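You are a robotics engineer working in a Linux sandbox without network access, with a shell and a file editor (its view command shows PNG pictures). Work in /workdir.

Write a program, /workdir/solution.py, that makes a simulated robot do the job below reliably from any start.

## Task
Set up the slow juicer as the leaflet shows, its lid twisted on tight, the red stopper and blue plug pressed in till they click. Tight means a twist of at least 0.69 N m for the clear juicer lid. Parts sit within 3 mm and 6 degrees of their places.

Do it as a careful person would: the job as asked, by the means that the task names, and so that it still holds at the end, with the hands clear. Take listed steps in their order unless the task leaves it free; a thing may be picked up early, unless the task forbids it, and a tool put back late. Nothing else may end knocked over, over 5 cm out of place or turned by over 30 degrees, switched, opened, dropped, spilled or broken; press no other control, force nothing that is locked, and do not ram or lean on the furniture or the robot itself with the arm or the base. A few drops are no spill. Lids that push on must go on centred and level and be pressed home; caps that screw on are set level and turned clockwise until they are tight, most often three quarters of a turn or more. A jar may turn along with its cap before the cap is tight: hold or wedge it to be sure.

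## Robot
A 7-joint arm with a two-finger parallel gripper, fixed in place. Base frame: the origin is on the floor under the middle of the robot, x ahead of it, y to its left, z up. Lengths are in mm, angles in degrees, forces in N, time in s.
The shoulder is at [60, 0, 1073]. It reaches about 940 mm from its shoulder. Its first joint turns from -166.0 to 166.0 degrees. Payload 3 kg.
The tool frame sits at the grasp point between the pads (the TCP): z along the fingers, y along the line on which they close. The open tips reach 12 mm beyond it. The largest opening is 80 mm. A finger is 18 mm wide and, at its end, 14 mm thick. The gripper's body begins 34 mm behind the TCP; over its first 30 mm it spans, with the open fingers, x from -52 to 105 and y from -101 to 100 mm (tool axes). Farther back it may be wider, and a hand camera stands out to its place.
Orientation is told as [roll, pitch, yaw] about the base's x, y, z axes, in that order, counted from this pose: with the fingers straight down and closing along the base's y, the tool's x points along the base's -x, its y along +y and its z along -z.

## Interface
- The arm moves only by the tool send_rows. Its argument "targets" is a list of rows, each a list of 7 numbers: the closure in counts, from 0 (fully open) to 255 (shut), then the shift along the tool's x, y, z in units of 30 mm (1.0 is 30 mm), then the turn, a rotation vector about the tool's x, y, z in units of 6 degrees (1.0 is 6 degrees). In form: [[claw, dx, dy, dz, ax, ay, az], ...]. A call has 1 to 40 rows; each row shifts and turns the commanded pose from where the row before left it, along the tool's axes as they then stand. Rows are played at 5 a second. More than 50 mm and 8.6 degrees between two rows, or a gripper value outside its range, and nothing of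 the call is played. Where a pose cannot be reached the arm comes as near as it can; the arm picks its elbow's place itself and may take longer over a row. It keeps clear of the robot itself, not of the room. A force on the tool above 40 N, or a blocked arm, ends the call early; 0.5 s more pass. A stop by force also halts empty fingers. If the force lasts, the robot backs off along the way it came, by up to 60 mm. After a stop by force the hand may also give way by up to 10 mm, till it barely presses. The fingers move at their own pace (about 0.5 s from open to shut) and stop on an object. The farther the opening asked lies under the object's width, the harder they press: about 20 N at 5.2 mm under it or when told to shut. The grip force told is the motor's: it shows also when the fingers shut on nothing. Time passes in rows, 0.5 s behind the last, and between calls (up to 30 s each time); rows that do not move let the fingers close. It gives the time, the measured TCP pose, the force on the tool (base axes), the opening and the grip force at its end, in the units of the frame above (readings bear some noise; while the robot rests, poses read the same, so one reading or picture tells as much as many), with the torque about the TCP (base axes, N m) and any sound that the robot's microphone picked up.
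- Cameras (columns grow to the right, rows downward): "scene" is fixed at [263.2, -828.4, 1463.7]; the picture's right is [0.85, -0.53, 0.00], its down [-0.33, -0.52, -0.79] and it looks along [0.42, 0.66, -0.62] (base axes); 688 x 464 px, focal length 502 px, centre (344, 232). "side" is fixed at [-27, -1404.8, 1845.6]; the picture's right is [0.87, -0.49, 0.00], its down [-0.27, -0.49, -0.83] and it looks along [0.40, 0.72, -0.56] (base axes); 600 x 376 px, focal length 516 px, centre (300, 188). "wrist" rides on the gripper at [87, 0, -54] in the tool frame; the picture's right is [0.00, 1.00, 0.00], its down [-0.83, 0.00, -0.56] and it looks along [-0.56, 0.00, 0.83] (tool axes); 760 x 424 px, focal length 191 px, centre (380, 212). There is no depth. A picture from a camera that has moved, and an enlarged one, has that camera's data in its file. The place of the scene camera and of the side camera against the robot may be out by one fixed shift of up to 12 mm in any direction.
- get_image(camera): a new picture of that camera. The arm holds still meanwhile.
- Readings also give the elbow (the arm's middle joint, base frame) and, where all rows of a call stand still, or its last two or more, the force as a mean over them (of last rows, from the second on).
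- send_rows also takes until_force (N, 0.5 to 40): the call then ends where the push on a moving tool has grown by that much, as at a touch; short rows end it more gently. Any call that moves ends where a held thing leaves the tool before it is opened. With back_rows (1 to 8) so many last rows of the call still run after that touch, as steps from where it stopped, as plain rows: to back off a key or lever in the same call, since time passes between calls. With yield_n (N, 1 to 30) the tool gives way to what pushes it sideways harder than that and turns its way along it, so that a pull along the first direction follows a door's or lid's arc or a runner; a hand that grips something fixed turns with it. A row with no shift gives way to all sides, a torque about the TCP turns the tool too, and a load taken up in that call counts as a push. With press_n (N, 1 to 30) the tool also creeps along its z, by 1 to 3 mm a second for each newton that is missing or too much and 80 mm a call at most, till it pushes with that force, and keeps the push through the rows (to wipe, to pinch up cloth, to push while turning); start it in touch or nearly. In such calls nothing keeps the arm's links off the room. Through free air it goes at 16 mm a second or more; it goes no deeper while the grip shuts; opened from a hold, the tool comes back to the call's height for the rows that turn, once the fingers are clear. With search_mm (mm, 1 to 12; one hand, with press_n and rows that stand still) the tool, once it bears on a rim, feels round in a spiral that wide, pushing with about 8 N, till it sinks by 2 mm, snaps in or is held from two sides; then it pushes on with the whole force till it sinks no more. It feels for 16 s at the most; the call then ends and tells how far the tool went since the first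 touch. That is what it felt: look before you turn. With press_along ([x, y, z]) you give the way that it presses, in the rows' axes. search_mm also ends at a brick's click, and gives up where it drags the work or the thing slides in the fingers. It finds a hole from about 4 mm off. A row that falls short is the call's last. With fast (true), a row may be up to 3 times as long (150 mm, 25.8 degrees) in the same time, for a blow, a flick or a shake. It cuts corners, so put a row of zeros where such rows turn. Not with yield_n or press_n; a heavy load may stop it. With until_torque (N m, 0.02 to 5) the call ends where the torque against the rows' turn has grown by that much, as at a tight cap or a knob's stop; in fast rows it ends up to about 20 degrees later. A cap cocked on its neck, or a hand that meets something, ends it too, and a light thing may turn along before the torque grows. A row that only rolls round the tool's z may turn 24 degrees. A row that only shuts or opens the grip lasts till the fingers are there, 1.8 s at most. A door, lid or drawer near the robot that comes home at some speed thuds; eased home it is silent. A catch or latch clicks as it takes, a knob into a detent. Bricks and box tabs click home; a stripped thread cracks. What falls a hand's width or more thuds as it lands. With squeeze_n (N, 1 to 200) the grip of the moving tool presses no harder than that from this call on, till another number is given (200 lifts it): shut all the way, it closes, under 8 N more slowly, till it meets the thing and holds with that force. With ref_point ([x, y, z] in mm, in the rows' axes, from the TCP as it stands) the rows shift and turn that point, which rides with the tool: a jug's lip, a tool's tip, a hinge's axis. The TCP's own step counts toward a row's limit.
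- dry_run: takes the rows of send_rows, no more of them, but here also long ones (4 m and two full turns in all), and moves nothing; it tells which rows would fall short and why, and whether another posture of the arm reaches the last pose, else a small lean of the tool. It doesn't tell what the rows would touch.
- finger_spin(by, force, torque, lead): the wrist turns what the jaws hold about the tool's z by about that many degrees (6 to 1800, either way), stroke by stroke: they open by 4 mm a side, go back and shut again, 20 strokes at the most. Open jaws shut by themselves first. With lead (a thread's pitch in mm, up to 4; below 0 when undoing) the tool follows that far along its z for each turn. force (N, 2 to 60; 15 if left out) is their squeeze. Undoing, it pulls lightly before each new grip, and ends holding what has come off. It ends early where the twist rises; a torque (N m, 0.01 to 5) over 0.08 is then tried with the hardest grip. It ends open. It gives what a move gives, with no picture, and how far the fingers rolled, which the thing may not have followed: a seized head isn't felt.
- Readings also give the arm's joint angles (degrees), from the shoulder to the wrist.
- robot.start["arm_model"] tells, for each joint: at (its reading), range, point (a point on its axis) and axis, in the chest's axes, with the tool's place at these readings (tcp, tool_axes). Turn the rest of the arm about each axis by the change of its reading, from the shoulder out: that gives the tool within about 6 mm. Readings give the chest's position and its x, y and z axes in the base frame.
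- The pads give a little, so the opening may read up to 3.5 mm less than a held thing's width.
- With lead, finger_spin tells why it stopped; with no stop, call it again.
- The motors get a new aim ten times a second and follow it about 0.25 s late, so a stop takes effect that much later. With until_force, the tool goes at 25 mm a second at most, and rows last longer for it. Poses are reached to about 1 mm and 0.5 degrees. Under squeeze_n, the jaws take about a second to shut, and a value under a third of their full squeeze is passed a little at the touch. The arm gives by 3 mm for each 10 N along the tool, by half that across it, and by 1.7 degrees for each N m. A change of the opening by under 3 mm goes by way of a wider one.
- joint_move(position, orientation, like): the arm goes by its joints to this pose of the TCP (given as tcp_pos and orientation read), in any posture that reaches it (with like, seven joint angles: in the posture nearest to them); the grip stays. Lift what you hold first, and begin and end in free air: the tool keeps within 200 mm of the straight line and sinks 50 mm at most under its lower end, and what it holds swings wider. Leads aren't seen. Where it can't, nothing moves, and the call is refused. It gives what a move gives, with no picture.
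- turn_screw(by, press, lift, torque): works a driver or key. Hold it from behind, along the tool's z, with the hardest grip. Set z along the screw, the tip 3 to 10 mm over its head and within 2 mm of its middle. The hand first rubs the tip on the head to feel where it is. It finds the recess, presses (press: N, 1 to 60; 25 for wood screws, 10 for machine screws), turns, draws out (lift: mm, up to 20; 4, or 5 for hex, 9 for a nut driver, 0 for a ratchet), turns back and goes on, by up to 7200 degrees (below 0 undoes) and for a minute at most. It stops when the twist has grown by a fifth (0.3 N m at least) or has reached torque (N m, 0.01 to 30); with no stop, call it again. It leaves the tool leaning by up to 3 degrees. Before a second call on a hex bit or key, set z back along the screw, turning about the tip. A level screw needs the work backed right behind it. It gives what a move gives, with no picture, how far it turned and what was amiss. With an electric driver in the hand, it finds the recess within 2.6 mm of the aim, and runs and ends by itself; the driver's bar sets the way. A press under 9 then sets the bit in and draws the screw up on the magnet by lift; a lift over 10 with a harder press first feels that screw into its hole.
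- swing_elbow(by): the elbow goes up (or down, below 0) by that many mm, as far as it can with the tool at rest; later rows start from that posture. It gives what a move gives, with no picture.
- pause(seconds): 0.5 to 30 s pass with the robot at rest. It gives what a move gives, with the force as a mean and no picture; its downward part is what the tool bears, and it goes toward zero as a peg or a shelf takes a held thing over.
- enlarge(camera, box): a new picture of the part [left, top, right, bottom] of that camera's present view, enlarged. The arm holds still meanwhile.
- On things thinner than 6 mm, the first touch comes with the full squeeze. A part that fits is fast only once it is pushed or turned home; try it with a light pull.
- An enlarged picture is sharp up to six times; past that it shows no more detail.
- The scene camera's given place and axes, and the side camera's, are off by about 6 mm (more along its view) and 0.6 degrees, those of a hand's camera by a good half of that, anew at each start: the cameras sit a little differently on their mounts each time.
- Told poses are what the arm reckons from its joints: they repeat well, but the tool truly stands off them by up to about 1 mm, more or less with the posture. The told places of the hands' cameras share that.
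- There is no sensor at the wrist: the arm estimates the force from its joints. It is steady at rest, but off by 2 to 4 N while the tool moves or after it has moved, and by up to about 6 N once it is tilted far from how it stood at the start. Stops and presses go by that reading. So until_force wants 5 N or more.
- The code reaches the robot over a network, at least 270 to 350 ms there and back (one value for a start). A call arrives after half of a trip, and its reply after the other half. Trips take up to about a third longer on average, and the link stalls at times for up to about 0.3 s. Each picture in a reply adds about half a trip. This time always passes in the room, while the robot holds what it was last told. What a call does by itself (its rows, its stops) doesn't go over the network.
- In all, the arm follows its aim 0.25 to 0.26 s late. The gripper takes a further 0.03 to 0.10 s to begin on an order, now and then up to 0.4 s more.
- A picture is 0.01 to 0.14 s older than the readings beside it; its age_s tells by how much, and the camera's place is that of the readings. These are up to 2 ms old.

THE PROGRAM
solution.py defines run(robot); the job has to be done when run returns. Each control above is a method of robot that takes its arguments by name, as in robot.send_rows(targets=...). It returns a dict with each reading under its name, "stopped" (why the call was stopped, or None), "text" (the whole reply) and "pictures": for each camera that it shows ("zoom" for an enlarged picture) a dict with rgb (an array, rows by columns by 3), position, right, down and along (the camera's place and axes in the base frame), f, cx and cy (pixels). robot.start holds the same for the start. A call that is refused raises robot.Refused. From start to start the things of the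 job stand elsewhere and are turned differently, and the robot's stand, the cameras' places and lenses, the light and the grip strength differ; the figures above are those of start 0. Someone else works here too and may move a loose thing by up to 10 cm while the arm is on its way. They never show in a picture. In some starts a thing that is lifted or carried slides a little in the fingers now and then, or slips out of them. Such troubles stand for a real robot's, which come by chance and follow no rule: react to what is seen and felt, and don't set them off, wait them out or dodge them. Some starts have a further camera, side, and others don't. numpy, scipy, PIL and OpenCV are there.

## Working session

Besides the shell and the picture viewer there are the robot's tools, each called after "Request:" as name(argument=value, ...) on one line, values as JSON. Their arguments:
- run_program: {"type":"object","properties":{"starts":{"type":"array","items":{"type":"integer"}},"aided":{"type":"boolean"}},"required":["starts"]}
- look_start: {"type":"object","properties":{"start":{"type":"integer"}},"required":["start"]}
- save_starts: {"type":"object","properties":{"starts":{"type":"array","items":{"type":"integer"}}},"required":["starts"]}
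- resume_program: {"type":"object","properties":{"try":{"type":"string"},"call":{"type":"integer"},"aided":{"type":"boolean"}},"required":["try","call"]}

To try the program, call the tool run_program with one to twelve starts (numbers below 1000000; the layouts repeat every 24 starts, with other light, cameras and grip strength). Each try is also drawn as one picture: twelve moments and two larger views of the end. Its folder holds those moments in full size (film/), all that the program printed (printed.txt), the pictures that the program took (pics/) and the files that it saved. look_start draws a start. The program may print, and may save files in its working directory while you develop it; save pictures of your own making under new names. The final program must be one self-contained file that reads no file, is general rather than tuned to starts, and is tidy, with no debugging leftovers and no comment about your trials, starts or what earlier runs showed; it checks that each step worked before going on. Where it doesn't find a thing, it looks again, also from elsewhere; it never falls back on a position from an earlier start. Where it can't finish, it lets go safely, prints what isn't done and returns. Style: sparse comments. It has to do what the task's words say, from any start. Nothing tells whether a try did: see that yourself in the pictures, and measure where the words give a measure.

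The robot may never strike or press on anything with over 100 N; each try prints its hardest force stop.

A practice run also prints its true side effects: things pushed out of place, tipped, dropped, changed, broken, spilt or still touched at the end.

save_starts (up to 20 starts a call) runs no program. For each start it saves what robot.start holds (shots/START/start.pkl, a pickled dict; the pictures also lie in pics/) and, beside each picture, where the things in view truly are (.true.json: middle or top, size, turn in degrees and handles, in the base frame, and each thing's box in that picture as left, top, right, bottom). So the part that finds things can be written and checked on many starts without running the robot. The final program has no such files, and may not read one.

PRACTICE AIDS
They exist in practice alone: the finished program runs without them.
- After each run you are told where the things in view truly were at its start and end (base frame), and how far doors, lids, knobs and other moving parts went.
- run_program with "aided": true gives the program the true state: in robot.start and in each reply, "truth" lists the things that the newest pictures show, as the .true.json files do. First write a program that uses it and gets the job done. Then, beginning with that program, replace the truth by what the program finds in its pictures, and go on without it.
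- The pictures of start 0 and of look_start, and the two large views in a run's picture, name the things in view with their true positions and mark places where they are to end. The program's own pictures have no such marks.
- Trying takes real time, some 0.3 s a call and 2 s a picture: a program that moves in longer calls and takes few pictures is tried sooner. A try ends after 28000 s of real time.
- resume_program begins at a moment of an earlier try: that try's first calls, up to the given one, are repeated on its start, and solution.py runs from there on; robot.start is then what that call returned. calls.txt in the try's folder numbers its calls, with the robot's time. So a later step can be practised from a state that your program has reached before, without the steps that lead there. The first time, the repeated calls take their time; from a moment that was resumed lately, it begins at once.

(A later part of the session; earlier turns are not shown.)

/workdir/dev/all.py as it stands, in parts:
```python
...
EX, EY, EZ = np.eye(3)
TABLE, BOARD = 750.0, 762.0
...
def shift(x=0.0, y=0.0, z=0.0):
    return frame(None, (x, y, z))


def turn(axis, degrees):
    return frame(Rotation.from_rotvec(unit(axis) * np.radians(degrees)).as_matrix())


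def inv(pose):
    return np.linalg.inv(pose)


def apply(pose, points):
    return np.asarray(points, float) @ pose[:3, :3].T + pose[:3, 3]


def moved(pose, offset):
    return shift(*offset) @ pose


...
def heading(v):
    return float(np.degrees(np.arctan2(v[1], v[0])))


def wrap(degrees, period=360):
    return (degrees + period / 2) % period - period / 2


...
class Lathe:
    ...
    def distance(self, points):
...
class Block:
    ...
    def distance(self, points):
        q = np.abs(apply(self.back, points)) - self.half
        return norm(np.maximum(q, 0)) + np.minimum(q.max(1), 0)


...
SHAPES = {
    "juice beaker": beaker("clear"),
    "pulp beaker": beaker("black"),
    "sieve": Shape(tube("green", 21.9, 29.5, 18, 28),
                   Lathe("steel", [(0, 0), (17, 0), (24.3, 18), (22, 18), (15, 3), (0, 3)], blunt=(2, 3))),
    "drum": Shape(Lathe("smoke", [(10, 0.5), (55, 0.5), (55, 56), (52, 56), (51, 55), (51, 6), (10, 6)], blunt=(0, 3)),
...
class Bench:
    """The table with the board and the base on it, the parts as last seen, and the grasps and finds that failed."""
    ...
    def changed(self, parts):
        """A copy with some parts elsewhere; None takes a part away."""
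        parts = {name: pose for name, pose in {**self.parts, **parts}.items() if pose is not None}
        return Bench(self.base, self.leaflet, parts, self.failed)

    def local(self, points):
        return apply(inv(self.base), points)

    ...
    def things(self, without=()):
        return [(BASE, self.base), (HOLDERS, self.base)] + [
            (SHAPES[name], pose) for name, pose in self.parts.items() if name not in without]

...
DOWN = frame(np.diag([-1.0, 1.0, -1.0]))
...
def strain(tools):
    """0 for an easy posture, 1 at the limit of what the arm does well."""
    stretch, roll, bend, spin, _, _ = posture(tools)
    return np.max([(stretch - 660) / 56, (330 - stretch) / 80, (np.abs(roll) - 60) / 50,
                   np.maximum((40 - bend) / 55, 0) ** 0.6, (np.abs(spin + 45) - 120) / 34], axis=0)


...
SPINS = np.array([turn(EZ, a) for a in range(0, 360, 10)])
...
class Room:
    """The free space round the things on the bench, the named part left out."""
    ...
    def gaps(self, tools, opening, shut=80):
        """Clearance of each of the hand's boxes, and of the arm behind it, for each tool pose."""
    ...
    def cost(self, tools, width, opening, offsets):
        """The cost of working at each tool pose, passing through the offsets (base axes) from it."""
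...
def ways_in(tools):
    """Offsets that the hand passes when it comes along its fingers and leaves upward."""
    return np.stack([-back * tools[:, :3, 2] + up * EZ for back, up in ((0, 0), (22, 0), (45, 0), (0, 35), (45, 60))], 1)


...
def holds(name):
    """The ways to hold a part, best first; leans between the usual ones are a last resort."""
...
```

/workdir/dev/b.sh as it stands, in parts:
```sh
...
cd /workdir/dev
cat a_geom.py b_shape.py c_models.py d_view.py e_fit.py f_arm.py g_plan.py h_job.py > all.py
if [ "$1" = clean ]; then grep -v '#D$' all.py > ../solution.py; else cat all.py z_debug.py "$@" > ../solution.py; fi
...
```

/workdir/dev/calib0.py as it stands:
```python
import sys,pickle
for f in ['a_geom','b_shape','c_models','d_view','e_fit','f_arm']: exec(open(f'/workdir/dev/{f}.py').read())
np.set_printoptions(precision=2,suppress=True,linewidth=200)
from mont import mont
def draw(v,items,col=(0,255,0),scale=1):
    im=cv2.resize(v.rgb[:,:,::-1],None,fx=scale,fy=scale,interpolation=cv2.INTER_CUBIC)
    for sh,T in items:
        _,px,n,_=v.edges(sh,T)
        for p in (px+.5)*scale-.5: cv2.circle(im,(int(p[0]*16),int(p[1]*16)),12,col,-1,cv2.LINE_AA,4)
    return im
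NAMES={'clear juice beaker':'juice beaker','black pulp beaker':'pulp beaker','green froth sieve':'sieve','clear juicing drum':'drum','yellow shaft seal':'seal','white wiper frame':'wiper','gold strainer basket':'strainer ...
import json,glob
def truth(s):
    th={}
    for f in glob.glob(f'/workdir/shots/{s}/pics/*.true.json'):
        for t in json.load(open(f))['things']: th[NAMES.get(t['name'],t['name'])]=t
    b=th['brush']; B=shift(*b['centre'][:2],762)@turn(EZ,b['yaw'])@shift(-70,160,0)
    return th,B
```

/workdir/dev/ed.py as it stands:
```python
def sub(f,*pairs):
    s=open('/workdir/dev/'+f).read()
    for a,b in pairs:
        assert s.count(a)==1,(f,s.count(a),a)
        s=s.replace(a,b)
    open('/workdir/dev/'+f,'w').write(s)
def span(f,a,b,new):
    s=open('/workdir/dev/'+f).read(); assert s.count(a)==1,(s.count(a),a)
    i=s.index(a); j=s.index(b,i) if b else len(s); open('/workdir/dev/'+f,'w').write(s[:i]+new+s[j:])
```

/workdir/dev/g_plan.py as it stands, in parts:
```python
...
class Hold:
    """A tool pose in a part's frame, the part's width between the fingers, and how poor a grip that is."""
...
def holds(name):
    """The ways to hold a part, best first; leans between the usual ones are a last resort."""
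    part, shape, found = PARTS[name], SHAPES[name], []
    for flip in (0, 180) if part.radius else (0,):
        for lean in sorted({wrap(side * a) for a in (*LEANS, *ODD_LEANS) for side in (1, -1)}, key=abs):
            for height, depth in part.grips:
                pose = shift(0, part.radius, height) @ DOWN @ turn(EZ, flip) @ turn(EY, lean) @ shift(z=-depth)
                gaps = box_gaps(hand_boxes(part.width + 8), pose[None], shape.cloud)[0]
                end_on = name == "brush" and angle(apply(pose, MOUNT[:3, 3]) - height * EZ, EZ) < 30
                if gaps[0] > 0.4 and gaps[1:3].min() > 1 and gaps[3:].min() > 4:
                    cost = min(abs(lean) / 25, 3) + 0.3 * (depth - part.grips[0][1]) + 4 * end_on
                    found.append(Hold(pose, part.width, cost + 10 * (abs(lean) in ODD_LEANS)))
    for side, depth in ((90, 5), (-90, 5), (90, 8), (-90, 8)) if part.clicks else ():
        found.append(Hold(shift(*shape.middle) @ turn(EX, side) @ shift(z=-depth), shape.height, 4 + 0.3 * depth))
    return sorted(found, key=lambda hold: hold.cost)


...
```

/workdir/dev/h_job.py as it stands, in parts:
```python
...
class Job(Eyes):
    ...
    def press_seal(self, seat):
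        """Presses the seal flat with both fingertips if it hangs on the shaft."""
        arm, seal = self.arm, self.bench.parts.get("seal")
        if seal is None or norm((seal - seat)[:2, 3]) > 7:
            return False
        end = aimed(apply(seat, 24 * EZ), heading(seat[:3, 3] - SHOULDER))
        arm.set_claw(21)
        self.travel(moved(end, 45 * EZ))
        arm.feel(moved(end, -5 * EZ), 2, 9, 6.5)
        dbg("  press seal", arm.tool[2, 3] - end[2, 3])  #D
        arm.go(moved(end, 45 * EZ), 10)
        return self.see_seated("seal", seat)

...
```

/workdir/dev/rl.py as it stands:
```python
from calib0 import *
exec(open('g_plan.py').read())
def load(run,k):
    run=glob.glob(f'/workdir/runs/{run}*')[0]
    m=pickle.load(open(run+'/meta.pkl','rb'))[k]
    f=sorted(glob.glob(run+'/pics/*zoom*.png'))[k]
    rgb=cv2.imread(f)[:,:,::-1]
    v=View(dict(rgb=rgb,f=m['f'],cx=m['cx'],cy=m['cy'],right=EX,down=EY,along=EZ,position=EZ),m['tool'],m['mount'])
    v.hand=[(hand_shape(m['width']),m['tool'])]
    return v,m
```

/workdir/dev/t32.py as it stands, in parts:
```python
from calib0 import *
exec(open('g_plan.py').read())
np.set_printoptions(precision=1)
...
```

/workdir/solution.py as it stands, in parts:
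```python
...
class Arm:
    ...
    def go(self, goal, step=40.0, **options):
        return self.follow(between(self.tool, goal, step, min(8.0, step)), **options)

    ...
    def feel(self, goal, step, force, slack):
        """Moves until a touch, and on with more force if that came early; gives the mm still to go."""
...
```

```bash
cd /workdir/dev; cat > /tmp/t.py <<'E'
from rl import *
import time
np.set_printoptions(precision=1,suppress=True,linewidth=200)
M=pickle.load(open('/workdir/runs/041_start73/meta.pkl','rb')); m=M[57]; name='seal'
bench=Bench(m['base'],m['leaflet'],m['parts']); B=m['base']; P=bench.parts[name]
for n,p in bench.parts.items(): print(n,(inv(B)@p)[:3,3],end='; ')
print()
for b in (bench,bench.changed({'brush':None})):
  room=Room(b,name)
  for lean in (15,25,35,45,55,65):
    for up in (1,-1):
      for z in (8,):
        rows=[]
        for yaw in range(-30,31,5):
            t=B@shift(*(inv(B)@P)[:2,3],z+3)@turn(EZ,90+yaw)@turn(EY,-lean)@DOWN@turn(EZ,90-90*up)@shift(z=-9)
            path=np.repeat(t[None],5,0); path[:,:3,3]+=ways_in(t[None])[0]
            g=room.gaps(path,42,34).min(0); ef=strain(path).max()
            rows.append((np.maximum(np.array([0.6, 1, 1, 1, 1, 1.5, 1.5, 1, 3, 5])-g,0).sum()+20*max(ef-1,0),yaw,ef,g,(inv(B)@t)[:3,2],(inv(B)@t)[:3,0]))
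        r=min(rows,key=lambda r:r[0]); print(lean,up,'viol %.1f yaw %d ef %.1f'%r[:3],*r[3:])
  print()
E
PYTHONPATH=.:$PYTHONPATH python3 /tmp/t.py
```

```text
brush [  71.  -161.3    0. ]; hopper [410.8   5.   -0. ]; sieve [-101.8    0.3   48. ]; strainer [-227.4 -146.8    0.1]; auger [ 210.5 -216.     0.1]; plug [ 85.8  -0.  114. ]; stopper [-87.3  -0.8 114. ]; wiper [-402.1 -169.3    0.1]; lid [228.   29.7  -0.1]; pulp beaker [101.2   0.1   8. ]; pusher [ 363.9 -175.1    0.1]; juice beaker [-100.8    0.     8. ]; drum [ 0.  -0.3 80. ]; seal [ -3.4 -82.3   3.3]; 
15 1 viol 1.0 yaw -5 ef 0.7 [ 5.  12.  14.6  6.   4.3 19.2 26.   0.  26.  31.5] [ 0.   0.3 -1. ] [-0.1 -1.  -0.3]
15 -1 viol 3.0 yaw -5 ef 0.7 [ 5.  12.  14.6  6.   4.3  0.   0.  26.  26.  31.5] [ 0.   0.3 -1. ] [0.1 1.  0.3]
25 1 viol 1.7 yaw 25 ef 1.0 [ 0.   4.7  9.7  6.  11.7  4.  12.1  0.   3.7 26.2] [-0.2  0.4 -0.9] [ 0.4 -0.8 -0.4]
25 -1 viol 3.0 yaw 15 ef 0.8 [ 4.  10.1 15.1 11.   5.   0.   0.  24.5  4.  48.2] [-0.1  0.4 -0.9] [-0.2  0.9  0.4]
35 1 viol 24.4 yaw 30 ef 1.1 [  0.    4.6  11.6  10.5   0.  -15.2   2.5   0.8   0.   20.4] [-0.3  0.5 -0.8] [ 0.4 -0.7 -0.6]
35 -1 viol 5.0 yaw -25 ef 0.5 [ 1.3  9.6 18.1  0.   0.   0.   0.  21.  26.  78.9] [ 0.2  0.5 -0.8] [0.3 0.7 0.6]
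45 1 viol 50.8 yaw 10 ef 1.2 [  2.5  15.2  16.5   0.    0.  -35.   -6.7  16.6   4.6  34.2] [-0.1  0.7 -0.7] [ 0.1 -0.7 -0.7]
45 -1 viol 3.5 yaw -25 ef 0.7 [ 1.3  6.3 15.4  0.   0.   0.   6.1  8.2 26.  57.5] [ 0.3  0.6 -0.7] [0.3 0.6 0.7]
55 1 viol 86.2 yaw -5 ef 1.3 [  1.9   7.8  10.2   0.    0.  -49.6 -25.4  26.   26.   46.8] [ 0.1  0.8 -0.6] [-0.  -0.6 -0.8]
55 -1 viol 9.1 yaw -20 ef 0.9 [ 1.9  4.3 10.2  0.   0.   0.  26.  -4.6 26.  60.5] [ 0.3  0.8 -0.6] [0.2 0.5 0.8]
65 1 viol 117.1 yaw -10 ef 1.2 [  1.6   3.    4.8   0.    0.  -64.7 -43.1  23.1  26.   59.8] [ 0.2  0.9 -0.4] [-0.1 -0.4 -0.9]
65 -1 viol 19.8 yaw -20 ef 0.9 [  1.6   1.2   4.7   0.    0.   18.4  26.  -16.8  26.  108.3] [ 0.3  0.9 -0.4] [0.1 0.4 0.9]

15 1 viol 1.0 yaw -20 ef 0.6 [ 2.9  6.9  9.5  3.2  4.8 26.  26.   0.  25.2 76.9] [ 0.1  0.2 -1. ] [-0.3 -0.9 -0.3]
15 -1 viol 3.0 yaw -20 ef 0.6 [ 2.9  6.9  9.5  3.2  4.8  0.   0.  26.  25.2 76.9] [ 0.1  0.2 -1. ] [0.3 0.9 0.3]
25 1 viol 1.7 yaw 25 ef 1.0 [ 0.   4.7  9.7  6.  12.3  4.  16.4  0.  26.  97.4] [-0.2  0.4 -0.9] [ 0.4 -0.8 -0.4]
25 -1 viol 3.0 yaw -25 ef 0.5 [ 1.7  7.6 12.6  8.6 15.1  0.   0.  26.  26.  73.4] [ 0.2  0.4 -0.9] [0.4 0.8 0.4]
35 1 viol 20.4 yaw 30 ef 1.1 [  0.    4.6  11.6  10.5  21.9 -15.2   2.5   0.8  26.   53.5] [-0.3  0.5 -0.8] [ 0.4 -0.7 -0.6]
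35 -1 viol 3.0 yaw -25 ef 0.5 [ 1.3  9.6 18.1 10.5 24.4  0.   0.  21.  26.  78.9] [ 0.2  0.5 -0.8] [0.3 0.7 0.6]
45 1 viol 48.8 yaw 10 ef 1.2 [  2.5  15.2  16.5  15.4  17.8 -35.   -6.7  16.6  26.   34.2] [-0.1  0.7 -0.7] [ 0.1 -0.7 -0.7]
45 -1 viol 1.5 yaw -25 ef 0.7 [ 1.3  6.3 15.4  2.6 26.   0.   6.1  8.2 26.  89.6] [ 0.3  0.6 -0.7] [0.3 0.6 0.7]
55 1 viol 84.2 yaw -5 ef 1.3 [  1.9   7.8  10.2   3.3   2.4 -49.6 -25.4  26.   26.  133.3] [ 0.1  0.8 -0.6] [-0.  -0.6 -0.8]
55 -1 viol 7.7 yaw -30 ef 0.6 [  0.    3.1  10.2   5.   15.4   0.   23.7  -4.6  26.  129.6] [ 0.4  0.7 -0.6] [0.3 0.5 0.8]
65 1 viol 117.1 yaw -10 ef 1.2 [  1.6   3.    4.8   0.    0.  -64.7 -43.1  23.1  26.  109.6] [ 0.2  0.9 -0.4] [-0.1 -0.4 -0.9]
65 -1 viol 18.8 yaw -20 ef 0.9 [  1.6   1.2   4.7   0.    5.2  18.4  26.  -16.8  26.  108.3] [ 0.3  0.9 -0.4] [0.1 0.4 0.9]
```

```bash
cd /workdir/dev; cat > t44.py <<'E'
from rl import *
import time
np.set_printoptions(precision=1,suppress=True,linewidth=200)
M=pickle.load(open('/workdir/runs/041_start73/meta.pkl','rb')); m=M[57]; name=sys.argv[1]
B=m['base']; keep=['brush','sieve','juice beaker','pulp beaker','drum']+(['stopper','plug'] if name=='seal' else [])
bench=Bench(B,m['leaflet'],{n:m['parts'][n] for n in keep}); sh=SHAPES[name]
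def pickable(b,name,H):
    room=Room(b,name)
    for h in H:
        picks=b.parts[name]@SPINS@h.pose
        if room.cost(picks,h.width,h.width+8,ways_in(picks)).min()<np.inf: return h.cost
    return np.inf
rng=np.random.default_rng(1); out=[]
room0=Room(bench,name)
while len(out)<int(sys.argv[2]):
    x,y=rng.uniform(-160,160),rng.uniform(-100,100)
    on=abs(x)<137 and abs(y)<67
    tilt=0 if rng.random()<0.5 else 90
    P=B@shift(x,y,0)@turn(EZ,rng.uniform(0,360))@turn(EY,tilt)@shift(*-sh.middle)
    P=moved(P,(BOARD+6*on-apply(P,sh.hull)[:,2].min()+0.2)*EZ)
    c=apply(P,sh.cloud); q=bench.local(c)
    if not on and ((abs(q[:,0])<137)&(abs(q[:,1])<67)&(q[:,2]<6)).any(): continue
    if any((s.distance(apply(inv(p),c))<0).any() for s,p in bench.things([name])) or min(np.hypot(x-101,y),np.hypot(x+101,y))<35: continue
    b=bench.changed({name:P}); t=time.time(); a=pickable(b,name,holds(name))
    c2=pickable(b.changed({'brush':None}),name,holds(name)) if a==np.inf else a
    out.append((a,c2)); print('%.0f %.0f tilt %d -> %.1f %.1f  %.0fs'%(x,y,tilt,a,c2,time.time()-t),flush=True)
print(name,'pickable',np.isfinite(out).mean(0))
E
export OMP_NUM_THREADS=1 OPENBLAS_NUM_THREADS=1; (python3 t44.py seal 30 > /tmp/a.txt &  python3 t44.py plug 30 > /tmp/b.txt; wait); paste /tmp/a.txt /tmp/b.txt
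```

```text
4 90 tilt 0 -> inf inf  10s	4 90 tilt 0 -> inf inf  12s
16 -94 tilt 90 -> inf inf  9s	16 -94 tilt 90 -> inf inf  12s
-109 94 tilt 90 -> inf inf  5s	-54 58 tilt 0 -> inf inf  12s
-113 64 tilt 90 -> 4.2 4.2  1s	-109 94 tilt 90 -> 5.5 5.5  1s
-99 60 tilt 0 -> inf inf  9s	-147 6 tilt 0 -> 1.4 1.4  1s
-72 -99 tilt 90 -> 1.8 1.8  0s	-113 64 tilt 90 -> 13.6 13.6  3s
98 93 tilt 0 -> 1.8 1.8  1s	-99 60 tilt 0 -> 1.0 1.0  0s
56 84 tilt 90 -> inf inf  7s	-72 -99 tilt 90 -> 1.8 1.8  0s
106 -87 tilt 90 -> 4.8 4.8  2s	107 -44 tilt 0 -> inf inf  11s
-33 -99 tilt 0 -> 1.4 1.4  1s	98 93 tilt 0 -> 0.0 0.0  0s
159 -51 tilt 0 -> 0.0 0.0  0s	56 84 tilt 90 -> inf inf  8s
-78 53 tilt 90 -> inf inf  6s	106 -87 tilt 90 -> inf 6.4  9s
151 55 tilt 90 -> 3.0 3.0  0s	-33 -99 tilt 0 -> 0.8 0.8  0s
31 84 tilt 90 -> inf inf  8s	159 -51 tilt 0 -> 0.0 0.0  0s
-35 95 tilt 90 -> inf inf  7s	-78 53 tilt 90 -> inf inf  8s
-96 98 tilt 90 -> 3.0 3.0  0s	-69 -37 tilt 0 -> inf inf  13s
-155 -1 tilt 90 -> inf inf  6s	151 55 tilt 90 -> 3.9 3.9  1s
-155 -39 tilt 90 -> 3.6 3.6  0s	31 84 tilt 90 -> inf inf  9s
116 46 tilt 90 -> 4.2 4.2  1s	-35 95 tilt 90 -> inf inf  9s
-149 -63 tilt 90 -> 1.8 1.8  0s	-96 98 tilt 90 -> 3.0 3.0  0s
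-109 90 tilt 0 -> 0.0 0.0  0s	-155 -1 tilt 90 -> inf inf  8s
-16 91 tilt 90 -> inf inf  7s	-155 -39 tilt 90 -> 5.5 5.5  1s
-77 -47 tilt 0 -> inf inf  11s	116 46 tilt 90 -> inf inf  12s
-154 -84 tilt 0 -> 0.0 0.0  0s	90 -50 tilt 0 -> inf inf  10s
104 -88 tilt 0 -> 0.0 0.0  0s	-149 -63 tilt 90 -> 1.8 1.8  0s
-11 -82 tilt 90 -> inf inf  8s	-109 90 tilt 0 -> 0.0 0.0  0s
-150 61 tilt 90 -> 14.8 14.8  2s	-114 43 tilt 0 -> 11.2 11.2  2s
-139 93 tilt 90 -> 3.6 3.6  1s	-145 -65 tilt 0 -> 0.4 0.4  0s
108 -89 tilt 0 -> 0.0 0.0  0s	-16 91 tilt 90 -> inf inf  8s
-43 -88 tilt 90 -> inf inf  9s	-77 -47 tilt 0 -> 3.0 3.0  2s
seal pickable [0.6 0.6]	plug pickable [0.5 0.6]
```

```bash
cd /workdir/dev; cp g_plan.py /tmp/g_plan.bak; cat > /tmp/e.py <<'E'
from ed import *
sub('g_plan.py',
('''    return sorted(found, key=lambda hold: hold.cost)
''','''    for hold in [h for h in found if h.cost < 10] if shape.size < 20 else ():
        for change in (shift(x=6), shift(x=-6)):
            found.append(Hold(hold.pose @ change, hold.width, hold.cost + 15))
    return sorted(found, key=lambda hold: hold.cost)
'''))
E
PYTHONPATH=. python3 /tmp/e.py;  export OMP_NUM_THREADS=1 OPENBLAS_NUM_THREADS=1; (python3 t44.py seal 30 > /tmp/a.txt &  python3 t44.py plug 30 > /tmp/b.txt; wait); paste /tmp/a.txt /tmp/b.txt | grep -E "inf|1[5-9]\.|2[0-9]\.|pick";  python3 t33.py 041_start73 57 seal | tail -4
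```

```text
4 90 tilt 0 -> inf inf  19s	4 90 tilt 0 -> inf inf  20s
16 -94 tilt 90 -> inf inf  15s	16 -94 tilt 90 -> inf 21.4  19s
-109 94 tilt 90 -> inf inf  9s	-54 58 tilt 0 -> inf inf  20s
-99 60 tilt 0 -> inf inf  16s	-147 6 tilt 0 -> 1.4 1.4  1s
56 84 tilt 90 -> inf inf  10s	-72 -99 tilt 90 -> 1.8 1.8  0s
106 -87 tilt 90 -> 4.8 4.8  2s	107 -44 tilt 0 -> 16.9 16.9  8s
159 -51 tilt 0 -> 0.0 0.0  0s	56 84 tilt 90 -> inf inf  13s
-78 53 tilt 90 -> inf inf  10s	106 -87 tilt 90 -> inf 6.4  13s
31 84 tilt 90 -> inf inf  12s	159 -51 tilt 0 -> 0.0 0.0  0s
-35 95 tilt 90 -> inf inf  11s	-78 53 tilt 90 -> inf inf  13s
-96 98 tilt 90 -> 3.0 3.0  0s	-69 -37 tilt 0 -> inf inf  22s
-155 -1 tilt 90 -> inf inf  9s	151 55 tilt 90 -> 3.9 3.9  1s
-155 -39 tilt 90 -> 3.6 3.6  0s	31 84 tilt 90 -> inf inf  15s
116 46 tilt 90 -> 4.2 4.2  1s	-35 95 tilt 90 -> inf inf  9s
-109 90 tilt 0 -> 0.0 0.0  0s	-155 -1 tilt 90 -> inf inf  8s
-16 91 tilt 90 -> inf inf  11s	-155 -39 tilt 90 -> 5.5 5.5  1s
-77 -47 tilt 0 -> inf inf  18s	116 46 tilt 90 -> inf inf  10s
-154 -84 tilt 0 -> 0.0 0.0  0s	90 -50 tilt 0 -> inf inf  12s
-11 -82 tilt 90 -> inf inf  9s	-109 90 tilt 0 -> 0.0 0.0  0s
108 -89 tilt 0 -> 0.0 0.0  0s	-16 91 tilt 90 -> inf inf  10s
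-43 -88 tilt 90 -> inf inf  10s	-77 -47 tilt 0 -> 3.0 3.0  1s
seal pickable [0.6 0.6]	plug pickable [0.6 0.6]
  viol 0.6 own 18.0 hold 45 lean 54 effort 0.34 [ 0.   1.7  8.3  1.9 12.6 11.4 26.   1.3 26.  90.3] [0.3 0.3 0.2 0.3 0.2] [490.  -76.9  55.6 -18.9] [ 0.5  0.6 -0.6]
  viol 0.6 own 18.6 hold 45 lean 54 effort 0.33 [ 0.   1.7 10.1  2.2 14.5 12.4 26.   2.5 26.  89.6] [0.3 0.3 0.2 0.3 0.2] [489.5 -76.7  55.7 -19. ] [ 0.5  0.6 -0.6]
  viol 1.0 own 0.0 hold 0 lean 12 effort 0.68 [ 2.4 11.  12.7  3.2  2.7 24.5 26.   0.  20.4 28.5] [0.7 0.7 0.6 0.6 0.5] [445.3 -32.9  11.3  69.2] [ 0.   0.2 -1. ]
inf None 27.142141819000244
```

```bash
cd /workdir/dev; cp /tmp/g_plan.bak g_plan.py; cat > t42.py <<'E'
from rl import *
import re
# run: (lid yaw at start, lid yaw at end, drum yaw at end)
T=eval(sys.argv[1])
for s,(y0,y1,d1) in T.items():
    run=glob.glob(f'/workdir/runs/*_start{s}')[-1]
    M=pickle.load(open(run+'/meta.pkl','rb')); k=[i for i,m in enumerate(M) if m['held']=='lid'][-1]
    k0=[i for i,m in enumerate(M) if m['held']=='lid'][0]
    s0=heading(M[k0]['parts']['lid'][:3,0]); s1=heading(M[k+1]['parts']['lid'][:3,0]); d0=heading(M[k+1]['parts']['drum'][:3,0])
    tw=[l.strip() for l in open(run+'/log.txt') if l.startswith('  twist')]
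    print(s,'lid turned %.1f'%wrap(y1-(y0+s1-s0)),'drum %.1f'%wrap(d1-d0),'rel %.1f'%wrap(y1-(y0+s1-s0)-(d1-d0)),tw)
E
python3 t42.py "{72:(-4,163,-92),74:(-145,73,-47),75:(-45,-77,-47),76:(-45,-128,-47),77:(-45,-45,-45),78:(-47,172,-47),79:(-45,-134,-45),80:(50,-39,-44),81:(-45,-118,-47),82:(-45,-127,-47),107:(-90,59,-91),60:(-45,-113,-43),61:(-70,-90,-45),62:(-45,103,-47),63:(-45,73,-47),64:(-45,-135,-45),65:(-45,-135,-46),66:(-45,-127,-47),67:(-45,-66,-48),83:(-90,78,-92)}"; grep -A45 "seated lid" ../runs/041_start81/log.txt | head -50 | cut -c1-260 | grep -v -E "travel|view"
```

```text
72 lid turned -92.8 drum -2.0 rel -90.8 ['twist 0 True 105.9']
74 lid turned -92.5 drum -2.4 rel -90.1 ['twist 0 False 113.3', 'twist 1 True 9.2']
75 lid turned -92.9 drum -3.1 rel -89.8 ['twist 0 True 93.4']
76 lid turned -93.5 drum -2.7 rel -90.8 ['twist 0 True 109.0']
77 lid turned -90.2 drum 0.1 rel -90.3 ['twist 0 True 99.0']
78 lid turned -91.2 drum -2.2 rel -89.0 ['twist 0 True 105.3']
79 lid turned -89.2 drum -0.5 rel -88.7 ['twist 0 False 113.5', 'twist 1 True 7.2']
80 lid turned -88.5 drum 1.1 rel -89.6 ['twist 0 True 102.7']
81 lid turned -92.9 drum -1.9 rel -91.0 ['twist 0 False 113.8', 'twist 1 False 44.9', 'twist 2 False 43.7', 'twist 3 True 58.7']
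82 lid turned -93.3 drum -3.1 rel -90.2 ['twist 0 True 105.6']
107 lid turned -91.7 drum -1.9 rel -89.8 ['twist 0 False 113.8', 'twist 1 False 44.8', 'twist 2 True 7.5']
60 lid turned -89.1 drum 1.2 rel -90.2 ['twist 0 True 104.4']
61 lid turned -90.8 drum -1.0 rel -89.8 ['twist 0 True 98.9']
62 lid turned -93.0 drum -3.0 rel -90.0 ['twist 0 False 113.5', 'twist 1 True 13.8']
63 lid turned -92.2 drum -2.4 rel -89.8 ['twist 0 True 95.3']
64 lid turned -89.8 drum 0.1 rel -89.9 ['twist 0 False 114.3', 'twist 1 True 6.6']
65 lid turned -91.2 drum -2.4 rel -88.8 ['twist 0 False 113.6', 'twist 1 True 17.6']
66 lid turned -92.3 drum -1.9 rel -90.4 ['twist 0 True 107.7']
67 lid turned -91.3 drum -3.2 rel -88.1 ['twist 0 True 98.7']
83 lid turned -91.0 drum -1.0 rel -90.0 ['twist 0 True 97.9']
  seated lid 1.37 [0.9] d=[ 1.   0.6 -0. ] tilt=0.1 yaw=-0.0
    . 527.5 p [613.8, 303.1, 1012.9] F [-0.9, -0.9, 0.1] T [0.23, 0.0, -0.35] w 65.9 0.0 | 
    . 530.1 p [615.1, 303.1, 968.1] F [-0.9, -0.3, 0.9] T [0.05, 0.02, -0.18] w 65.9 0.1 | 
    . 531.2 p [614.9, 304.1, 968.0] F [-0.5, -0.2, -0.8] T [0.1, 0.13, -0.23] w 65.9 0.0 | 
    . 532.9 p [614.9, 303.9, 968.1] F [-0.7, -0.1, -0.9] T [-0.01, 0.04, -0.31] w 47.4 23.7 | mean force: [-0.74, -0.12, -1.0]
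    . 533.9 p [614.9, 303.9, 968.1] F [-1.3, -0.4, 1.4] T [0.02, 0.04, -0.28] w 47.4 23.9 | 
    . 540.5 p [613.8, 303.4, 966.4] F [-6.2, -0.8, 3.3] T [0.05, -0.15, 0.2] w 46.4 21.3 | 
  twist 0 False 113.8 
    . 542.6 p [613.6, 303.3, 966.3] F [-1.4, 1.1, -1.0] T [-0.12, 0.02, -0.25] w 66.2 0.1 | mean force: [-2.01, 1.02, -1.35]
    . 546.0 p [615.4, 304.1, 967.1] F [-1.4, 1.2, 0.2] T [-0.2, -0.03, -0.31] w 66.2 0.0 | 
    . 547.8 p [615.5, 303.9, 967.4] F [-1.2, 0.6, 0.4] T [-0.2, -0.06, -0.38] w 47.7 24.0 | mean force: [-1.11, 0.61, 0.31]
    . 548.8 p [615.5, 304.0, 967.3] F [-2.4, 0.1, 4.9] T [-0.38, -0.04, -0.27] w 47.7 24.5 | 
    . 552.2 p [616.9, 301.0, 966.5] F [-0.2, -7.6, 4.7] T [0.01, 0.21, -0.05] w 46.4 20.1 | 
  twist 1 False 44.9 
    . 553.8 p [616.8, 301.2, 966.4] F [-0.7, -1.3, -0.3] T [0.23, 0.08, -0.36] w 66.2 0.1 | mean force: [-0.6, -1.62, -0.45]
    . 555.6 p [613.4, 305.8, 967.3] F [-1.8, -0.8, -0.2] T [0.17, 0.03, -0.36] w 66.2 0.0 | 
    . 557.4 p [613.2, 305.5, 967.3] F [-1.5, -3.5, -0.1] T [0.17, 0.03, -0.38] w 47.0 23.9 | mean force: [-1.89, -3.11, 0.13]
    . 558.4 p [613.2, 305.4, 967.2] F [-2.2, -4.6, 3.7] T [0.22, 0.1, -0.39] w 47.0 23.8 | 
    . 561.9 p [612.3, 306.6, 965.5] F [-3.8, -6.2, 1.4] T [0.24, 0.03, 0.54] w 47.4 24.3 | 
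  twist 2 False 43.7 
    . 564.0 p [612.0, 306.6, 965.4] F [0.3, -2.0, -1.3] T [0.2, 0.27, -0.1] w 65.6 0.0 | mean force: [0.13, -2.37, -1.31]
    . 566.4 p [616.0, 303.4, 967.9] F [-2.1, 0.4, 0.1] T [-0.17, 0.0, -0.27] w 65.6 0.1 | 
    . 568.1 p [615.8, 303.9, 968.2] F [-1.7, 1.7, 0.2] T [-0.06, 0.02, -0.35] w 47.4 24.4 | mean force: [-2.13, 1.14, 0.59]
    . 569.1 p [615.8, 303.9, 968.1] F [-3.4, 2.5, 4.0] T [-0.12, 0.02, -0.31] w 47.4 24.0 | 
    . 572.4 p [616.7, 300.3, 966.6] F [-1.3, -0.9, -1.4] T [0.13, 0.31, -0.17] w 47.0 23.4 | stopped in row 6: the torque grew by the amount asked; the commanded pose is now the measured one
  twist 3 True 58.7 
    . 574.5 p [616.5, 297.1, 968.9] F [-5.6, -10.5, 6.1] T [0.2, 0.22, 0.03] w 44.8 23.1 | 
    . 576.6 p [616.3, 296.6, 968.8] F [-0.7, -1.3, -0.4] T [0.28, 0.01, -0.3] w 65.9 0.1 | mean force: [-0.97, -1.54, -0.28]
    . 578.2 p [616.8, 300.7, 1011.5] F [0.0, 0.6, -1.4] T [-0.07, 0.24, -0.36] w 65.9 0.1 | 
  seated lid 1.33 [0.9] d=[-0.7 -0.  -0. ] tilt=0.1 yaw=0.0
    . 582.1 p [801.1, -26.3, 1091.3] F [-1.4, -1.7, -0.2] T [0.13, 0.1, -0.24] w 65.9 0.0 | 
    check hopper 0.95 1.0
    check pusher 1.12 1.0
MOVE hopper True 1.91 10.0 22 t 582.1
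    . 585.9 p [842.5, 71.9, 911.4] F [-1.5, 0.9, -0.5] T [0.06, -0.08, -0.42] w 22.1 0.0 | 
  confirm hopper [1.6] [1.] d=[-1.4 -0.  -0. ] tilt=0.2 yaw=-0.0
    . 590.0 p [840.7, 73.4, 849.7] F [-0.5, 0.5, -1.1] T [-0.07, 0.03, -0.22] w 22.1 0.2 | 
  confirm hopper [1.6 1.7] [1. 1.] d=[ 0.1 -0.1 -0. ] tilt=0.1 yaw=-0.0
    . 591.9 p [841.8, 74.6, 839.8] F [-0.7, -1.6, -1.3] T [0.24, 0.11, -0.26] w 22.1 0.1 | 
    . 594.1 p [846.0, 80.0, 806.0] F [-1.3, 0.9, -0.7] T [-0.08, -0.1, -0.24] w 22.1 0.1 | 
  grasp err d=[-0.4 -0.4 -0.5] tilt=0.4 yaw=-0.2
    . 595.5 p [845.9, 79.8, 806.0] F [-0.9, 1.0, -0.9] T [-0.09, -0.13, -0.21] w 2.9 24.4 | mean force: [-0.98, 1.04, -0.84]
    . 596.9 p [845.5, 80.0, 839.7] F [-1.1, 1.3, -3.3] T [0.07, -0.04, -0.34] w 2.9 23.9 | 
```

```bash
cd /workdir/runs; grep -B1 "press seal" 03[3-9]*/log.txt 04*/log.txt | grep -v '^--' | sed 's/\/log.txt//; s/T \[[^]]*\]//' | cut -c1-170 | paste - - | sed 's/\t.*press seal/ => /' | cut -c1-190; grep -h "seated again seal" 03[3-9]*/log.txt 04*/log.txt
```

```text
033_start25-    . 366.3 p [260.8, 586.1, 872.3] F [-0.2, 0.5, -0.2]  w 21.4 0.1 | stopped in row 26: the force on the tool changed by as much as was asked; the commanded  =>  0.3
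033_start26-    . 381.9 p [578.7, 339.3, 872.1] F [-1.8, -1.4, 3.9]  w 21.2 0.4 | stopped in row 25: the force on the tool changed by as much as was asked; the commanded  =>  0.1
033_start29-    . 350.5 p [613.1, 443.2, 872.4] F [-2.2, -2.2, 4.8]  w 20.9 0.0 |  =>  0.4
033_start30-    . 501.5 p [614.6, 374.1, 872.4] F [-1.3, -0.2, -1.3]  w 20.8 0.1 | stopped in row 24: the force on the tool changed by as much as was asked; the commanded =>  0.4
033_start33-    . 386.3 p [614.3, 303.3, 872.3] F [-0.1, 1.1, 1.2]  w 21.4 0.4 | stopped in row 26: the force on the tool changed by as much as was asked; the commanded p =>  0.3
033_start34-    . 366.7 p [543.8, 373.9, 872.2] F [-1.4, -0.6, 0.8]  w 21.2 0.0 | stopped in row 26: the force on the tool changed by as much as was asked; the commanded  =>  0.2
038_start28-    . 449.2 p [543.8, 373.9, 872.2] F [-4.6, -2.1, 11.8]  w 20.9 0.0 |  =>  0.2
038_start41-    . 532.3 p [578.2, 409.8, 872.0] F [-1.7, 1.1, 3.9]  w 20.5 0.1 | stopped in row 26: the force on the tool changed by as much as was asked; the commanded p =>  0.0
038_start42-    . 418.4 p [614.4, 444.9, 872.5] F [0.0, 0.6, 2.5]  w 21.1 0.1 | stopped in row 25: the force on the tool changed by as much as was asked; the commanded po =>  0.5
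039_start48-    . 371.4 p [749.5, -70.3, 872.1] F [-1.7, -1.7, 8.1]  w 21.2 0.0 |  =>  0.1
039_start50-    . 399.1 p [579.8, 338.3, 872.7] F [-1.5, -0.6, 0.9]  w 21.5 0.0 | stops so far: 1, the hardest at 40 N / stopped in row 25: the force on the tool passed i =>  0.7
039_start52-    . 360.1 p [544.1, 373.0, 872.6] F [-3.0, -0.2, 1.8]  w 21.0 0.1 | stopped in row 6: the force on the tool changed by as much as was asked; the commanded p =>  0.6
039_start54-    . 488.5 p [614.2, 373.9, 871.9] F [-1.4, 0.6, 1.5]  w 21.1 0.0 | stopped in row 26: the force on the tool changed by as much as was asked; the commanded p =>  -0.1
039_start57-    . 355.6 p [612.6, 302.9, 872.4] F [-0.1, -1.5, 2.0]  w 21.3 0.5 | stopped in row 25: the force on the tool changed by as much as was asked; the commanded  =>  0.4
039_start58-    . 372.3 p [543.0, 374.2, 871.8] F [-4.5, -2.8, 10.8]  w 21.1 0.2 |  =>  -0.2
040_start62-    . 374.1 p [578.4, 337.5, 879.7] F [-1.1, -0.2, 1.3]  w 21.6 0.4 | stopped in row 5: the force on the tool changed by as much as was asked; the commanded p =>  7.7
040_start63-    . 408.6 p [577.7, 410.5, 871.9] F [0.0, 0.6, 1.4]  w 20.8 0.1 | stopped in row 25: the force on the tool changed by as much as was asked; the commanded po =>  -0.1
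040_start66-    . 455.7 p [614.8, 443.4, 871.9] F [-0.9, -1.2, -0.4]  w 20.8 0.0 | stopped in row 25: the force on the tool changed by as much as was asked; the commanded =>  -0.1
041_start107-    . 571.4 p [698.2, -70.9, 872.5] F [0.2, -1.4, 1.4]  w 21.1 0.1 | stopped in row 26: the force on the tool changed by as much as was asked; the commanded  =>  0.5
041_start74-    . 394.6 p [578.7, 337.0, 872.1] F [-0.3, -0.6, 0.7]  w 21.3 0.0 | stopped in row 26: the force on the tool changed by as much as was asked; the commanded  =>  0.1
041_start79-    . 482.9 p [614.3, 303.5, 872.5] F [-0.7, -1.0, -0.4]  w 21.2 0.0 | stopped in row 25: the force on the tool changed by as much as was asked; the commanded =>  0.5
041_start80-    . 421.3 p [614.9, 371.7, 872.2] F [0.7, 1.2, 0.3]  w 21.1 0.1 | stops so far: 1, the hardest at 40 N / stopped in row 26: the force on the tool passed its =>  0.2
041_start81-    . 360.8 p [614.6, 303.8, 872.2] F [0.6, 1.4, 2.0]  w 20.5 0.1 | stopped in row 25: the force on the tool changed by as much as was asked; the commanded po =>  0.2
041_start82-    . 380.4 p [543.1, 374.0, 872.3] F [0.8, 0.9, -0.1]  w 21.1 0.1 | stopped in row 26: the force on the tool changed by as much as was asked; the commanded p =>  0.3
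  seated again seal [1.5 1.3] d=[1.  0.2 3.8] tilt=12.2 yaw=-0.7
  seated again seal [1.5 1.4] d=[-0.5  0.1  3.7] tilt=11.2 yaw=-0.1
  seated again seal [1.5 1.3] d=[-0.   0.2  4.3] tilt=12.5 yaw=0.8
  seated again seal [1.5 1.3] d=[ 0.1 -0.5  5.5] tilt=14.3 yaw=-0.1
  seated again seal [1.5 1.3] d=[-0.4 -0.9 -0.5] tilt=0.6 yaw=0.0
  seated again seal [1.4 1.4] d=[-0.6 -0.4  4. ] tilt=11.5 yaw=-0.6
  seated again seal [1.4 1.3] d=[ 0.9 -0.   4.4] tilt=13.3 yaw=-0.5
  seated again seal [1.5 1.4] d=[ 0.3 -1.3 -0.3] tilt=0.2 yaw=0.0
  seated again seal [1.4 1.3] d=[ 0.3 -0.7  4.2] tilt=11.8 yaw=0.4
  seated again seal [1.5 1.3] d=[0.  1.  3.8] tilt=12.7 yaw=0.2
  seated again seal [1.4 1.3] d=[0.2 0.5 4.4] tilt=13.3 yaw=0.3
  seated again seal [1.4 1.3] d=[-0.1 -0.4  4.6] tilt=12.2 yaw=-0.5
  seated again seal [1.5 1.3] d=[-0.1 -0.2  5.1] tilt=16.9 yaw=0.0
  seated again seal [1.5 1.3] d=[-0.7 -0.4  5.8] tilt=14.9 yaw=-0.5
  seated again seal [1.5 1.3] d=[ 0.7 -0.6  3.7] tilt=12.0 yaw=0.2
  seated again seal [1.4 1.3] d=[-1.   0.4  4.5] tilt=11.0 yaw=0.3
  seated again seal [1.4 1.4] d=[ 0.7 -0.6  4.4] tilt=14.6 yaw=0.5
  seated again seal [1.4 1.4] d=[0.5 0.2 6.5] tilt=16.8 yaw=-1.0
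  seated again seal [1.5 1.4] d=[0.7 0.1 5.1] tilt=13.7 yaw=0.2
  seated again seal [1.5 1.4] d=[-0.2  0.5  4. ] tilt=10.7 yaw=0.1
  seated again seal [1.5 1.3] d=[-1.5 -0.5  4.4] tilt=12.5 yaw=0.1
  seated again seal [1.4 1.3] d=[-0.9 -0.1  5. ] tilt=12.9 yaw=-1.5
  seated again seal [1.4 1.3] d=[-0.2 -0.4  4.3] tilt=13.1 yaw=0.5
  seated again seal [1.5 1.4] d=[-0.4  0.5  4.5] tilt=14.1 yaw=0.0
  seated again seal [1.5 1.4] d=[-0.5 -0.1  4.2] tilt=11.6 yaw=-0.8
  seated again seal [1.6 1.4] d=[-0.2 -0.7  4.5] tilt=11.2 yaw=-0.1
  seated again seal [1.5 1.4] d=[ 0.4 -0.5  4.8] tilt=16.4 yaw=-1.0
```

```bash
cd /workdir/dev; cat > /tmp/e.py <<'E'
from ed import *
sub('h_job.py',
('''        arm.feel(moved(end, -5 * EZ), 2, 9, 6.5)
''','''        arm.go(moved(end, 10 * EZ), 5, until_force=9)
        arm.feel(moved(end, -3.5 * EZ), 0.8, 9, 5)
'''))
E
PYTHONPATH=. python3 /tmp/e.py; cat b.sh; ./b.sh clean; awk 'length>120 {print FILENAME": "FNR": "length}' ../solution.py; python3 -m pyflakes ../solution.py 2>&1 | head; wc ../solution.py; cat a_geom.py; sed -n 1,150p b_shape.py; sed -n '/def see_host/,/def see_seated/p' h_job.py | tail -18; ./b.sh
```

```text
#!/bin/sh
cd /workdir/dev
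cat a_geom.py b_shape.py c_models.py d_view.py e_fit.py f_arm.py g_plan.py h_job.py > all.py
if [ "$1" = clean ]; then grep -v '#D$' all.py > ../solution.py; else cat all.py z_debug.py "$@" > ../solution.py; fi
python3 -c "import ast;ast.parse(open('/workdir/solution.py').read())"
../solution.py: 612: 122
../solution.py: 1121: 121
../solution.py: 1418: 121
../solution.py: 1579: 121
../solution.py: 1722: 122
python3.13: No module named pyflakes
 1889 12165 96377 ../solution.py
"""Sets up the slow juicer: finds each part with the hand camera, fits it, and checks its seat."""
import contextlib
import functools

import cv2
import numpy as np
from scipy.spatial import ConvexHull
from scipy.spatial.transform import Rotation

EX, EY, EZ = np.eye(3)
TABLE, BOARD = 750.0, 762.0


# ---------------------------------------------------------------- geometry

def norm(v):
    return np.linalg.norm(v, axis=-1)


def unit(v):
    v = np.asarray(v, float)
    return v / np.maximum(norm(v), 1e-9)[..., None]


def frame(rot=None, pos=(0, 0, 0)):
    pose = np.eye(4)
    if rot is not None:
        pose[:3, :3] = rot
    pose[:3, 3] = pos
    return pose


def shift(x=0.0, y=0.0, z=0.0):
    return frame(None, (x, y, z))


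def turn(axis, degrees):
    return frame(Rotation.from_rotvec(unit(axis) * np.radians(degrees)).as_matrix())


def inv(pose):
    return np.linalg.inv(pose)


def apply(pose, points):
    return np.asarray(points, float) @ pose[:3, :3].T + pose[:3, 3]


def moved(pose, offset):
    return shift(*offset) @ pose


def twisted(pose, twist, pivot):
    """The pose after a shift twist[:3] and a turn twist[3:] (radians) about a point."""
    rot = Rotation.from_rotvec(twist[3:]).as_matrix()
    return frame(rot, pivot + twist[:3] - rot @ pivot) @ pose


def swing(a, b):
    """The shortest turn that takes direction a to direction b."""
    axis = np.cross(a, b)
    return turn(axis if norm(axis) > 1e-9 else EX, angle(a, b))


def angle(a, b):
    return float(np.degrees(np.arccos(np.clip(unit(a) @ unit(b), -1, 1))))


def turn_between(a, b):
    return float(np.degrees(Rotation.from_matrix(a[:3, :3].T @ b[:3, :3]).magnitude()))


def heading(v):
    return float(np.degrees(np.arctan2(v[1], v[0])))


def wrap(degrees, period=360):
    return (degrees + period / 2) % period - period / 2


def ring(radius, count, z=0.0):
    a = (np.arange(count) + 0.5) * 2 * np.pi / count
    return np.c_[radius * np.cos(a), radius * np.sin(a), np.full(count, z)]


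# ---------------------------------------------------------------- solids

# hue, saturation, and brightness relative to the bright part of the picture
COLOURS = {
    "red": ((-20, 13), (0.42, 2), (-1, 9)),
    "orange": ((14, 35), (0.64, 2), (0.3, 9)),
    "brown": ((8, 34), (0.27, 0.8), (-1, 0.8)),
    "gold": ((28, 54), (0.55, 2), (-1, 1.1)),
    "yellow": ((36, 62), (0.5, 2), (0.3, 9)),
    "green": ((68, 130), (0.35, 2), (-1, 9)),
    "blue": ((195, 235), (0.38, 2), (-1, 9)),
    "black": (None, (-1, 0.42), (-1, 0.58)),
    "grey": (None, (-1, 0.2), (0.25, 9)),
    "white": (None, (-1, 0.22), (0.5, 9)),
    "clear": (None, (-1, 0.23), (0.46, 9)),
    "smoke": (None, (-1, 0.4), (0.22, 9)),
}


class Lathe:
    """A body of revolution; the outline (r, z) is closed and runs outward along the bottom first.

    Blunt corners show no edge, and a body without a colour only takes up room.
    """

    def __init__(self, colour, outline, at=(0, 0), blunt=()):
        self.colour, self.at = colour, np.array([*at, 0.0])
        self.solid = colour not in ("clear", "smoke")
        self.a = np.array(outline, float)
        self.b = np.roll(self.a, -1, 0)
        self.along = unit(self.b - self.a)
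        self.length = norm(self.b - self.a)
        self.out = np.c_[self.along[:, 1], -self.along[:, 0]]
        self.faces = np.flatnonzero(self.a[:, 0] + self.b[:, 0] > 0)
        self.corners = [i for i in range(len(self.a)) if self.a[i, 0] > 0 and i not in blunt]

    def creases(self, step):
        """Points, tangents and outward normals of the circular edges."""
        for i in self.corners:
            r, z = self.a[i]
            radial = ring(1, int(np.clip(2 * np.pi * r / step, 10, 90)))
            nr, nz = unit(self.out[i] + self.out[i - 1])
            yield self.at + r * radial + z * EZ, np.cross(EZ, radial), nr * radial + nz * EZ

    def outlines(self, eye, step):
        eye = eye - self.at
        for i in self.faces:
            (nr, nz), (r, z) = self.out[i], self.a[i]
            count = int(self.length[i] / step + 0.4)
            cos = (nr * r - nz * (eye[2] - z)) / (nr * norm(eye[:2]) + 1e-9)
            if nr < 0.1 or abs(cos) > 0.98 or not count or not self.colour:
                continue
            rz = self.a[i] + np.outer((np.arange(count) + 0.5) / count, self.b[i] - self.a[i])
            for side in (-1, 1):
                phi = np.arctan2(eye[1], eye[0]) + side * np.arccos(cos)
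                basis = np.array([[np.cos(phi), np.sin(phi), 0], EZ])
                both = np.tile([self.along[i] @ basis, self.out[i] @ basis], (count, 1, 1))
                yield self.at + rz @ basis, both[:, 0], both[:, 1]

    def skin(self, step):
        for i in self.faces:
            count = max(1, int(self.length[i] / step + 0.5))
            for s in (np.arange(count) + 0.5) / count:
                r, z = self.a[i] + s * (self.b[i] - self.a[i])
                radial = ring(1, max(3, int(2 * np.pi * r / step)))
                yield self.at + r * radial + z * EZ, self.out[i, 0] * radial + self.out[i, 1] * EZ

    def hides(self, points, eye):
        p, d, f = points - self.at, eye - points, self.faces
        nr, nz = self.out[f].T
        k = (self.out[f] * self.a[f]).sum(1) - p[:, 2:] * nz
        m = d[:, 2:] * nz
        qa = nr ** 2 * (d[:, :2] ** 2).sum(1)[:, None] - m ** 2
        qb = nr ** 2 * (p[:, :2] * d[:, :2]).sum(1)[:, None] + k * m
        qc = nr ** 2 * (p[:, :2] ** 2).sum(1)[:, None] - k ** 2
        root = np.sqrt(np.maximum(qb ** 2 - qa * qc, 0))
        hit = np.zeros(len(p), bool)
        for sign in (-1, 1):
            t = (sign * root - qb) / np.where(np.abs(qa) < 1e-9, 1e-9, qa)
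            dr = np.hypot(p[:, :1] + t * d[:, :1], p[:, 1:2] + t * d[:, 1:2]) - self.a[f, 0]
            dz = p[:, 2:] + t * d[:, 2:] - self.a[f, 1]
            s = dr * self.along[f, 0] + dz * self.along[f, 1]
            on = (np.abs(dr * nr + dz * nz) < 0.02) & (s >= 0) & (s <= self.length[f])
            hit |= (on & (t > 0) & (t < 1)).any(1)
        return hit

    def distance(self, points):
        p = points - self.at
        r, z = np.hypot(p[:, :1], p[:, 1:2]), p[:, 2:]
        f = self.faces
        dr, dz = r - self.a[f, 0], z - self.a[f, 1]
        s = np.clip(dr * self.along[f, 0] + dz * self.along[f, 1], 0, self.length[f])
        gap = np.hypot(dr - s * self.along[f, 0], dz - s * self.along[f, 1]).min(1)
        spans = (z > self.a[f, 1]) != (z > self.b[f, 1])
        outside_of = (dr * self.along[f, 1] - dz * self.along[f, 0]) * self.along[f, 1] < 0
        return np.where((spans & outside_of).sum(1) % 2, -gap, gap)


class Block:
    """A box; only a box with sharp edges lends them to a fit."""

    def __init__(self, colour, low, high, pose=None, sharp=False):
        self.colour, self.sharp, self.solid = colour, sharp, True
        self.half = np.abs(np.subtract(high, low)) / 2
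        self.pose = (np.eye(4) if pose is None else pose) @ shift(*np.add(low, high) / 2)
        self.back = inv(self.pose)

    def creases(self, step):
        for axis in range(3 if self.sharp else 0):
            count = int(2 * self.half[axis] / step)
            for signs in ((1, 1), (1, -1), (-1, 1), (-1, -1)):
                out = np.tile(np.insert(signs, axis, 0), (count, 1))
                p = out * self.half
                p[:, axis] = ((np.arange(count) + 0.5) / max(count, 1) * 2 - 1) * self.half[axis]
                rot = self.pose[:3, :3]
                yield apply(self.pose, p), np.tile(rot[:, axis], (count, 1)), unit(out) @ rot.T

    def outlines(self, eye, step):
        return ()

    def skin(self, step):
        counts = np.maximum(1, 2 * self.half / step + 0.5).astype(int)
        for axis in range(3):
            for side in (-1, 1):
                ticks = [(np.arange(n) + 0.5) / n * 2 - 1 for n in counts]
                ticks[axis] = [side]
                p = np.stack(np.meshgrid(*ticks), -1).reshape(-1, 3) * self.half
                yield apply(self.pose, p), np.tile(side * self.pose[:3, axis], (len(p), 1))

    def hides(self, points, eye):
        p = apply(self.back, points)
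        d = apply(self.back, eye) - p + 1e-9
        t0, t1 = (-self.half - p) / d, (self.half - p) / d
        return np.maximum(np.minimum(t0, t1).max(1), 0) < np.minimum(np.maximum(t0, t1).min(1), 1)

    def distance(self, points):
        q = np.abs(apply(self.back, points)) - self.half
        return norm(np.maximum(q, 0)) + np.minimum(q.max(1), 0)


class Wire:
    """A thin edge along a path, such as a rib or the outline of a plate."""
    solid, colour = False, None

    def __init__(self, path):
        self.path = np.array(path, float)

    def creases(self, step):
        run = np.r_[0, np.cumsum(norm(np.diff(self.path, axis=0)))]
        s = np.arange(step / 2, run[-1], step)
        reach, play = (5, 3) if PARTS[name].clicks else (2, 0.3)
        fit = Fit(shape, pose, [view], reach, springs([0.6, 0.6, 0.1], [0.1, 0.1, play]))
        dbg("  host", fit.score, fit.seen, dbg_pose(fit.pose, pose)); dbg_view(name + " hover", view, [(shape, fit.pose), (SHAPES[name], self.arm.tool @ self.in_hand)])  #D
        return fit.pose @ inv(pose)

    def fit_near(self, name, seat, views):
        """The best fit of a part that may also be perched over its seat."""
        shape, options = SHAPES[name], []
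        fit = Fit(shape, seat, views, 3, springs(0.7, 5, lever=-shape.middle) if name == "brush" else springs(5, 5))
        offsets = np.vstack([grid(8, 4) + z * EZ for z in range(0, PARTS[name].entry + 6, 3)])
        for lean in [np.eye(4)] + [turn(axis, tilt) for axis in ring(1, 8) for tilt in (8, 18)]:
            scores = rough_scores(shape, seat @ lean, offsets, views, 2.0)
            options.append((scores.max(), moved(seat @ lean, offsets[scores.argmax()])))
        other = max((Fit(shape, pose, views, 4) for _, pose in sorted(options, key=lambda o: -o[0])[:4]),
                    key=lambda f: f.score)
        return other if other.score > (1.6 if name == "brush" else 1.15) * fit.score else fit

    def see_seated(self, name, seat, most_mm=3.2, most_degrees=5.5):
```

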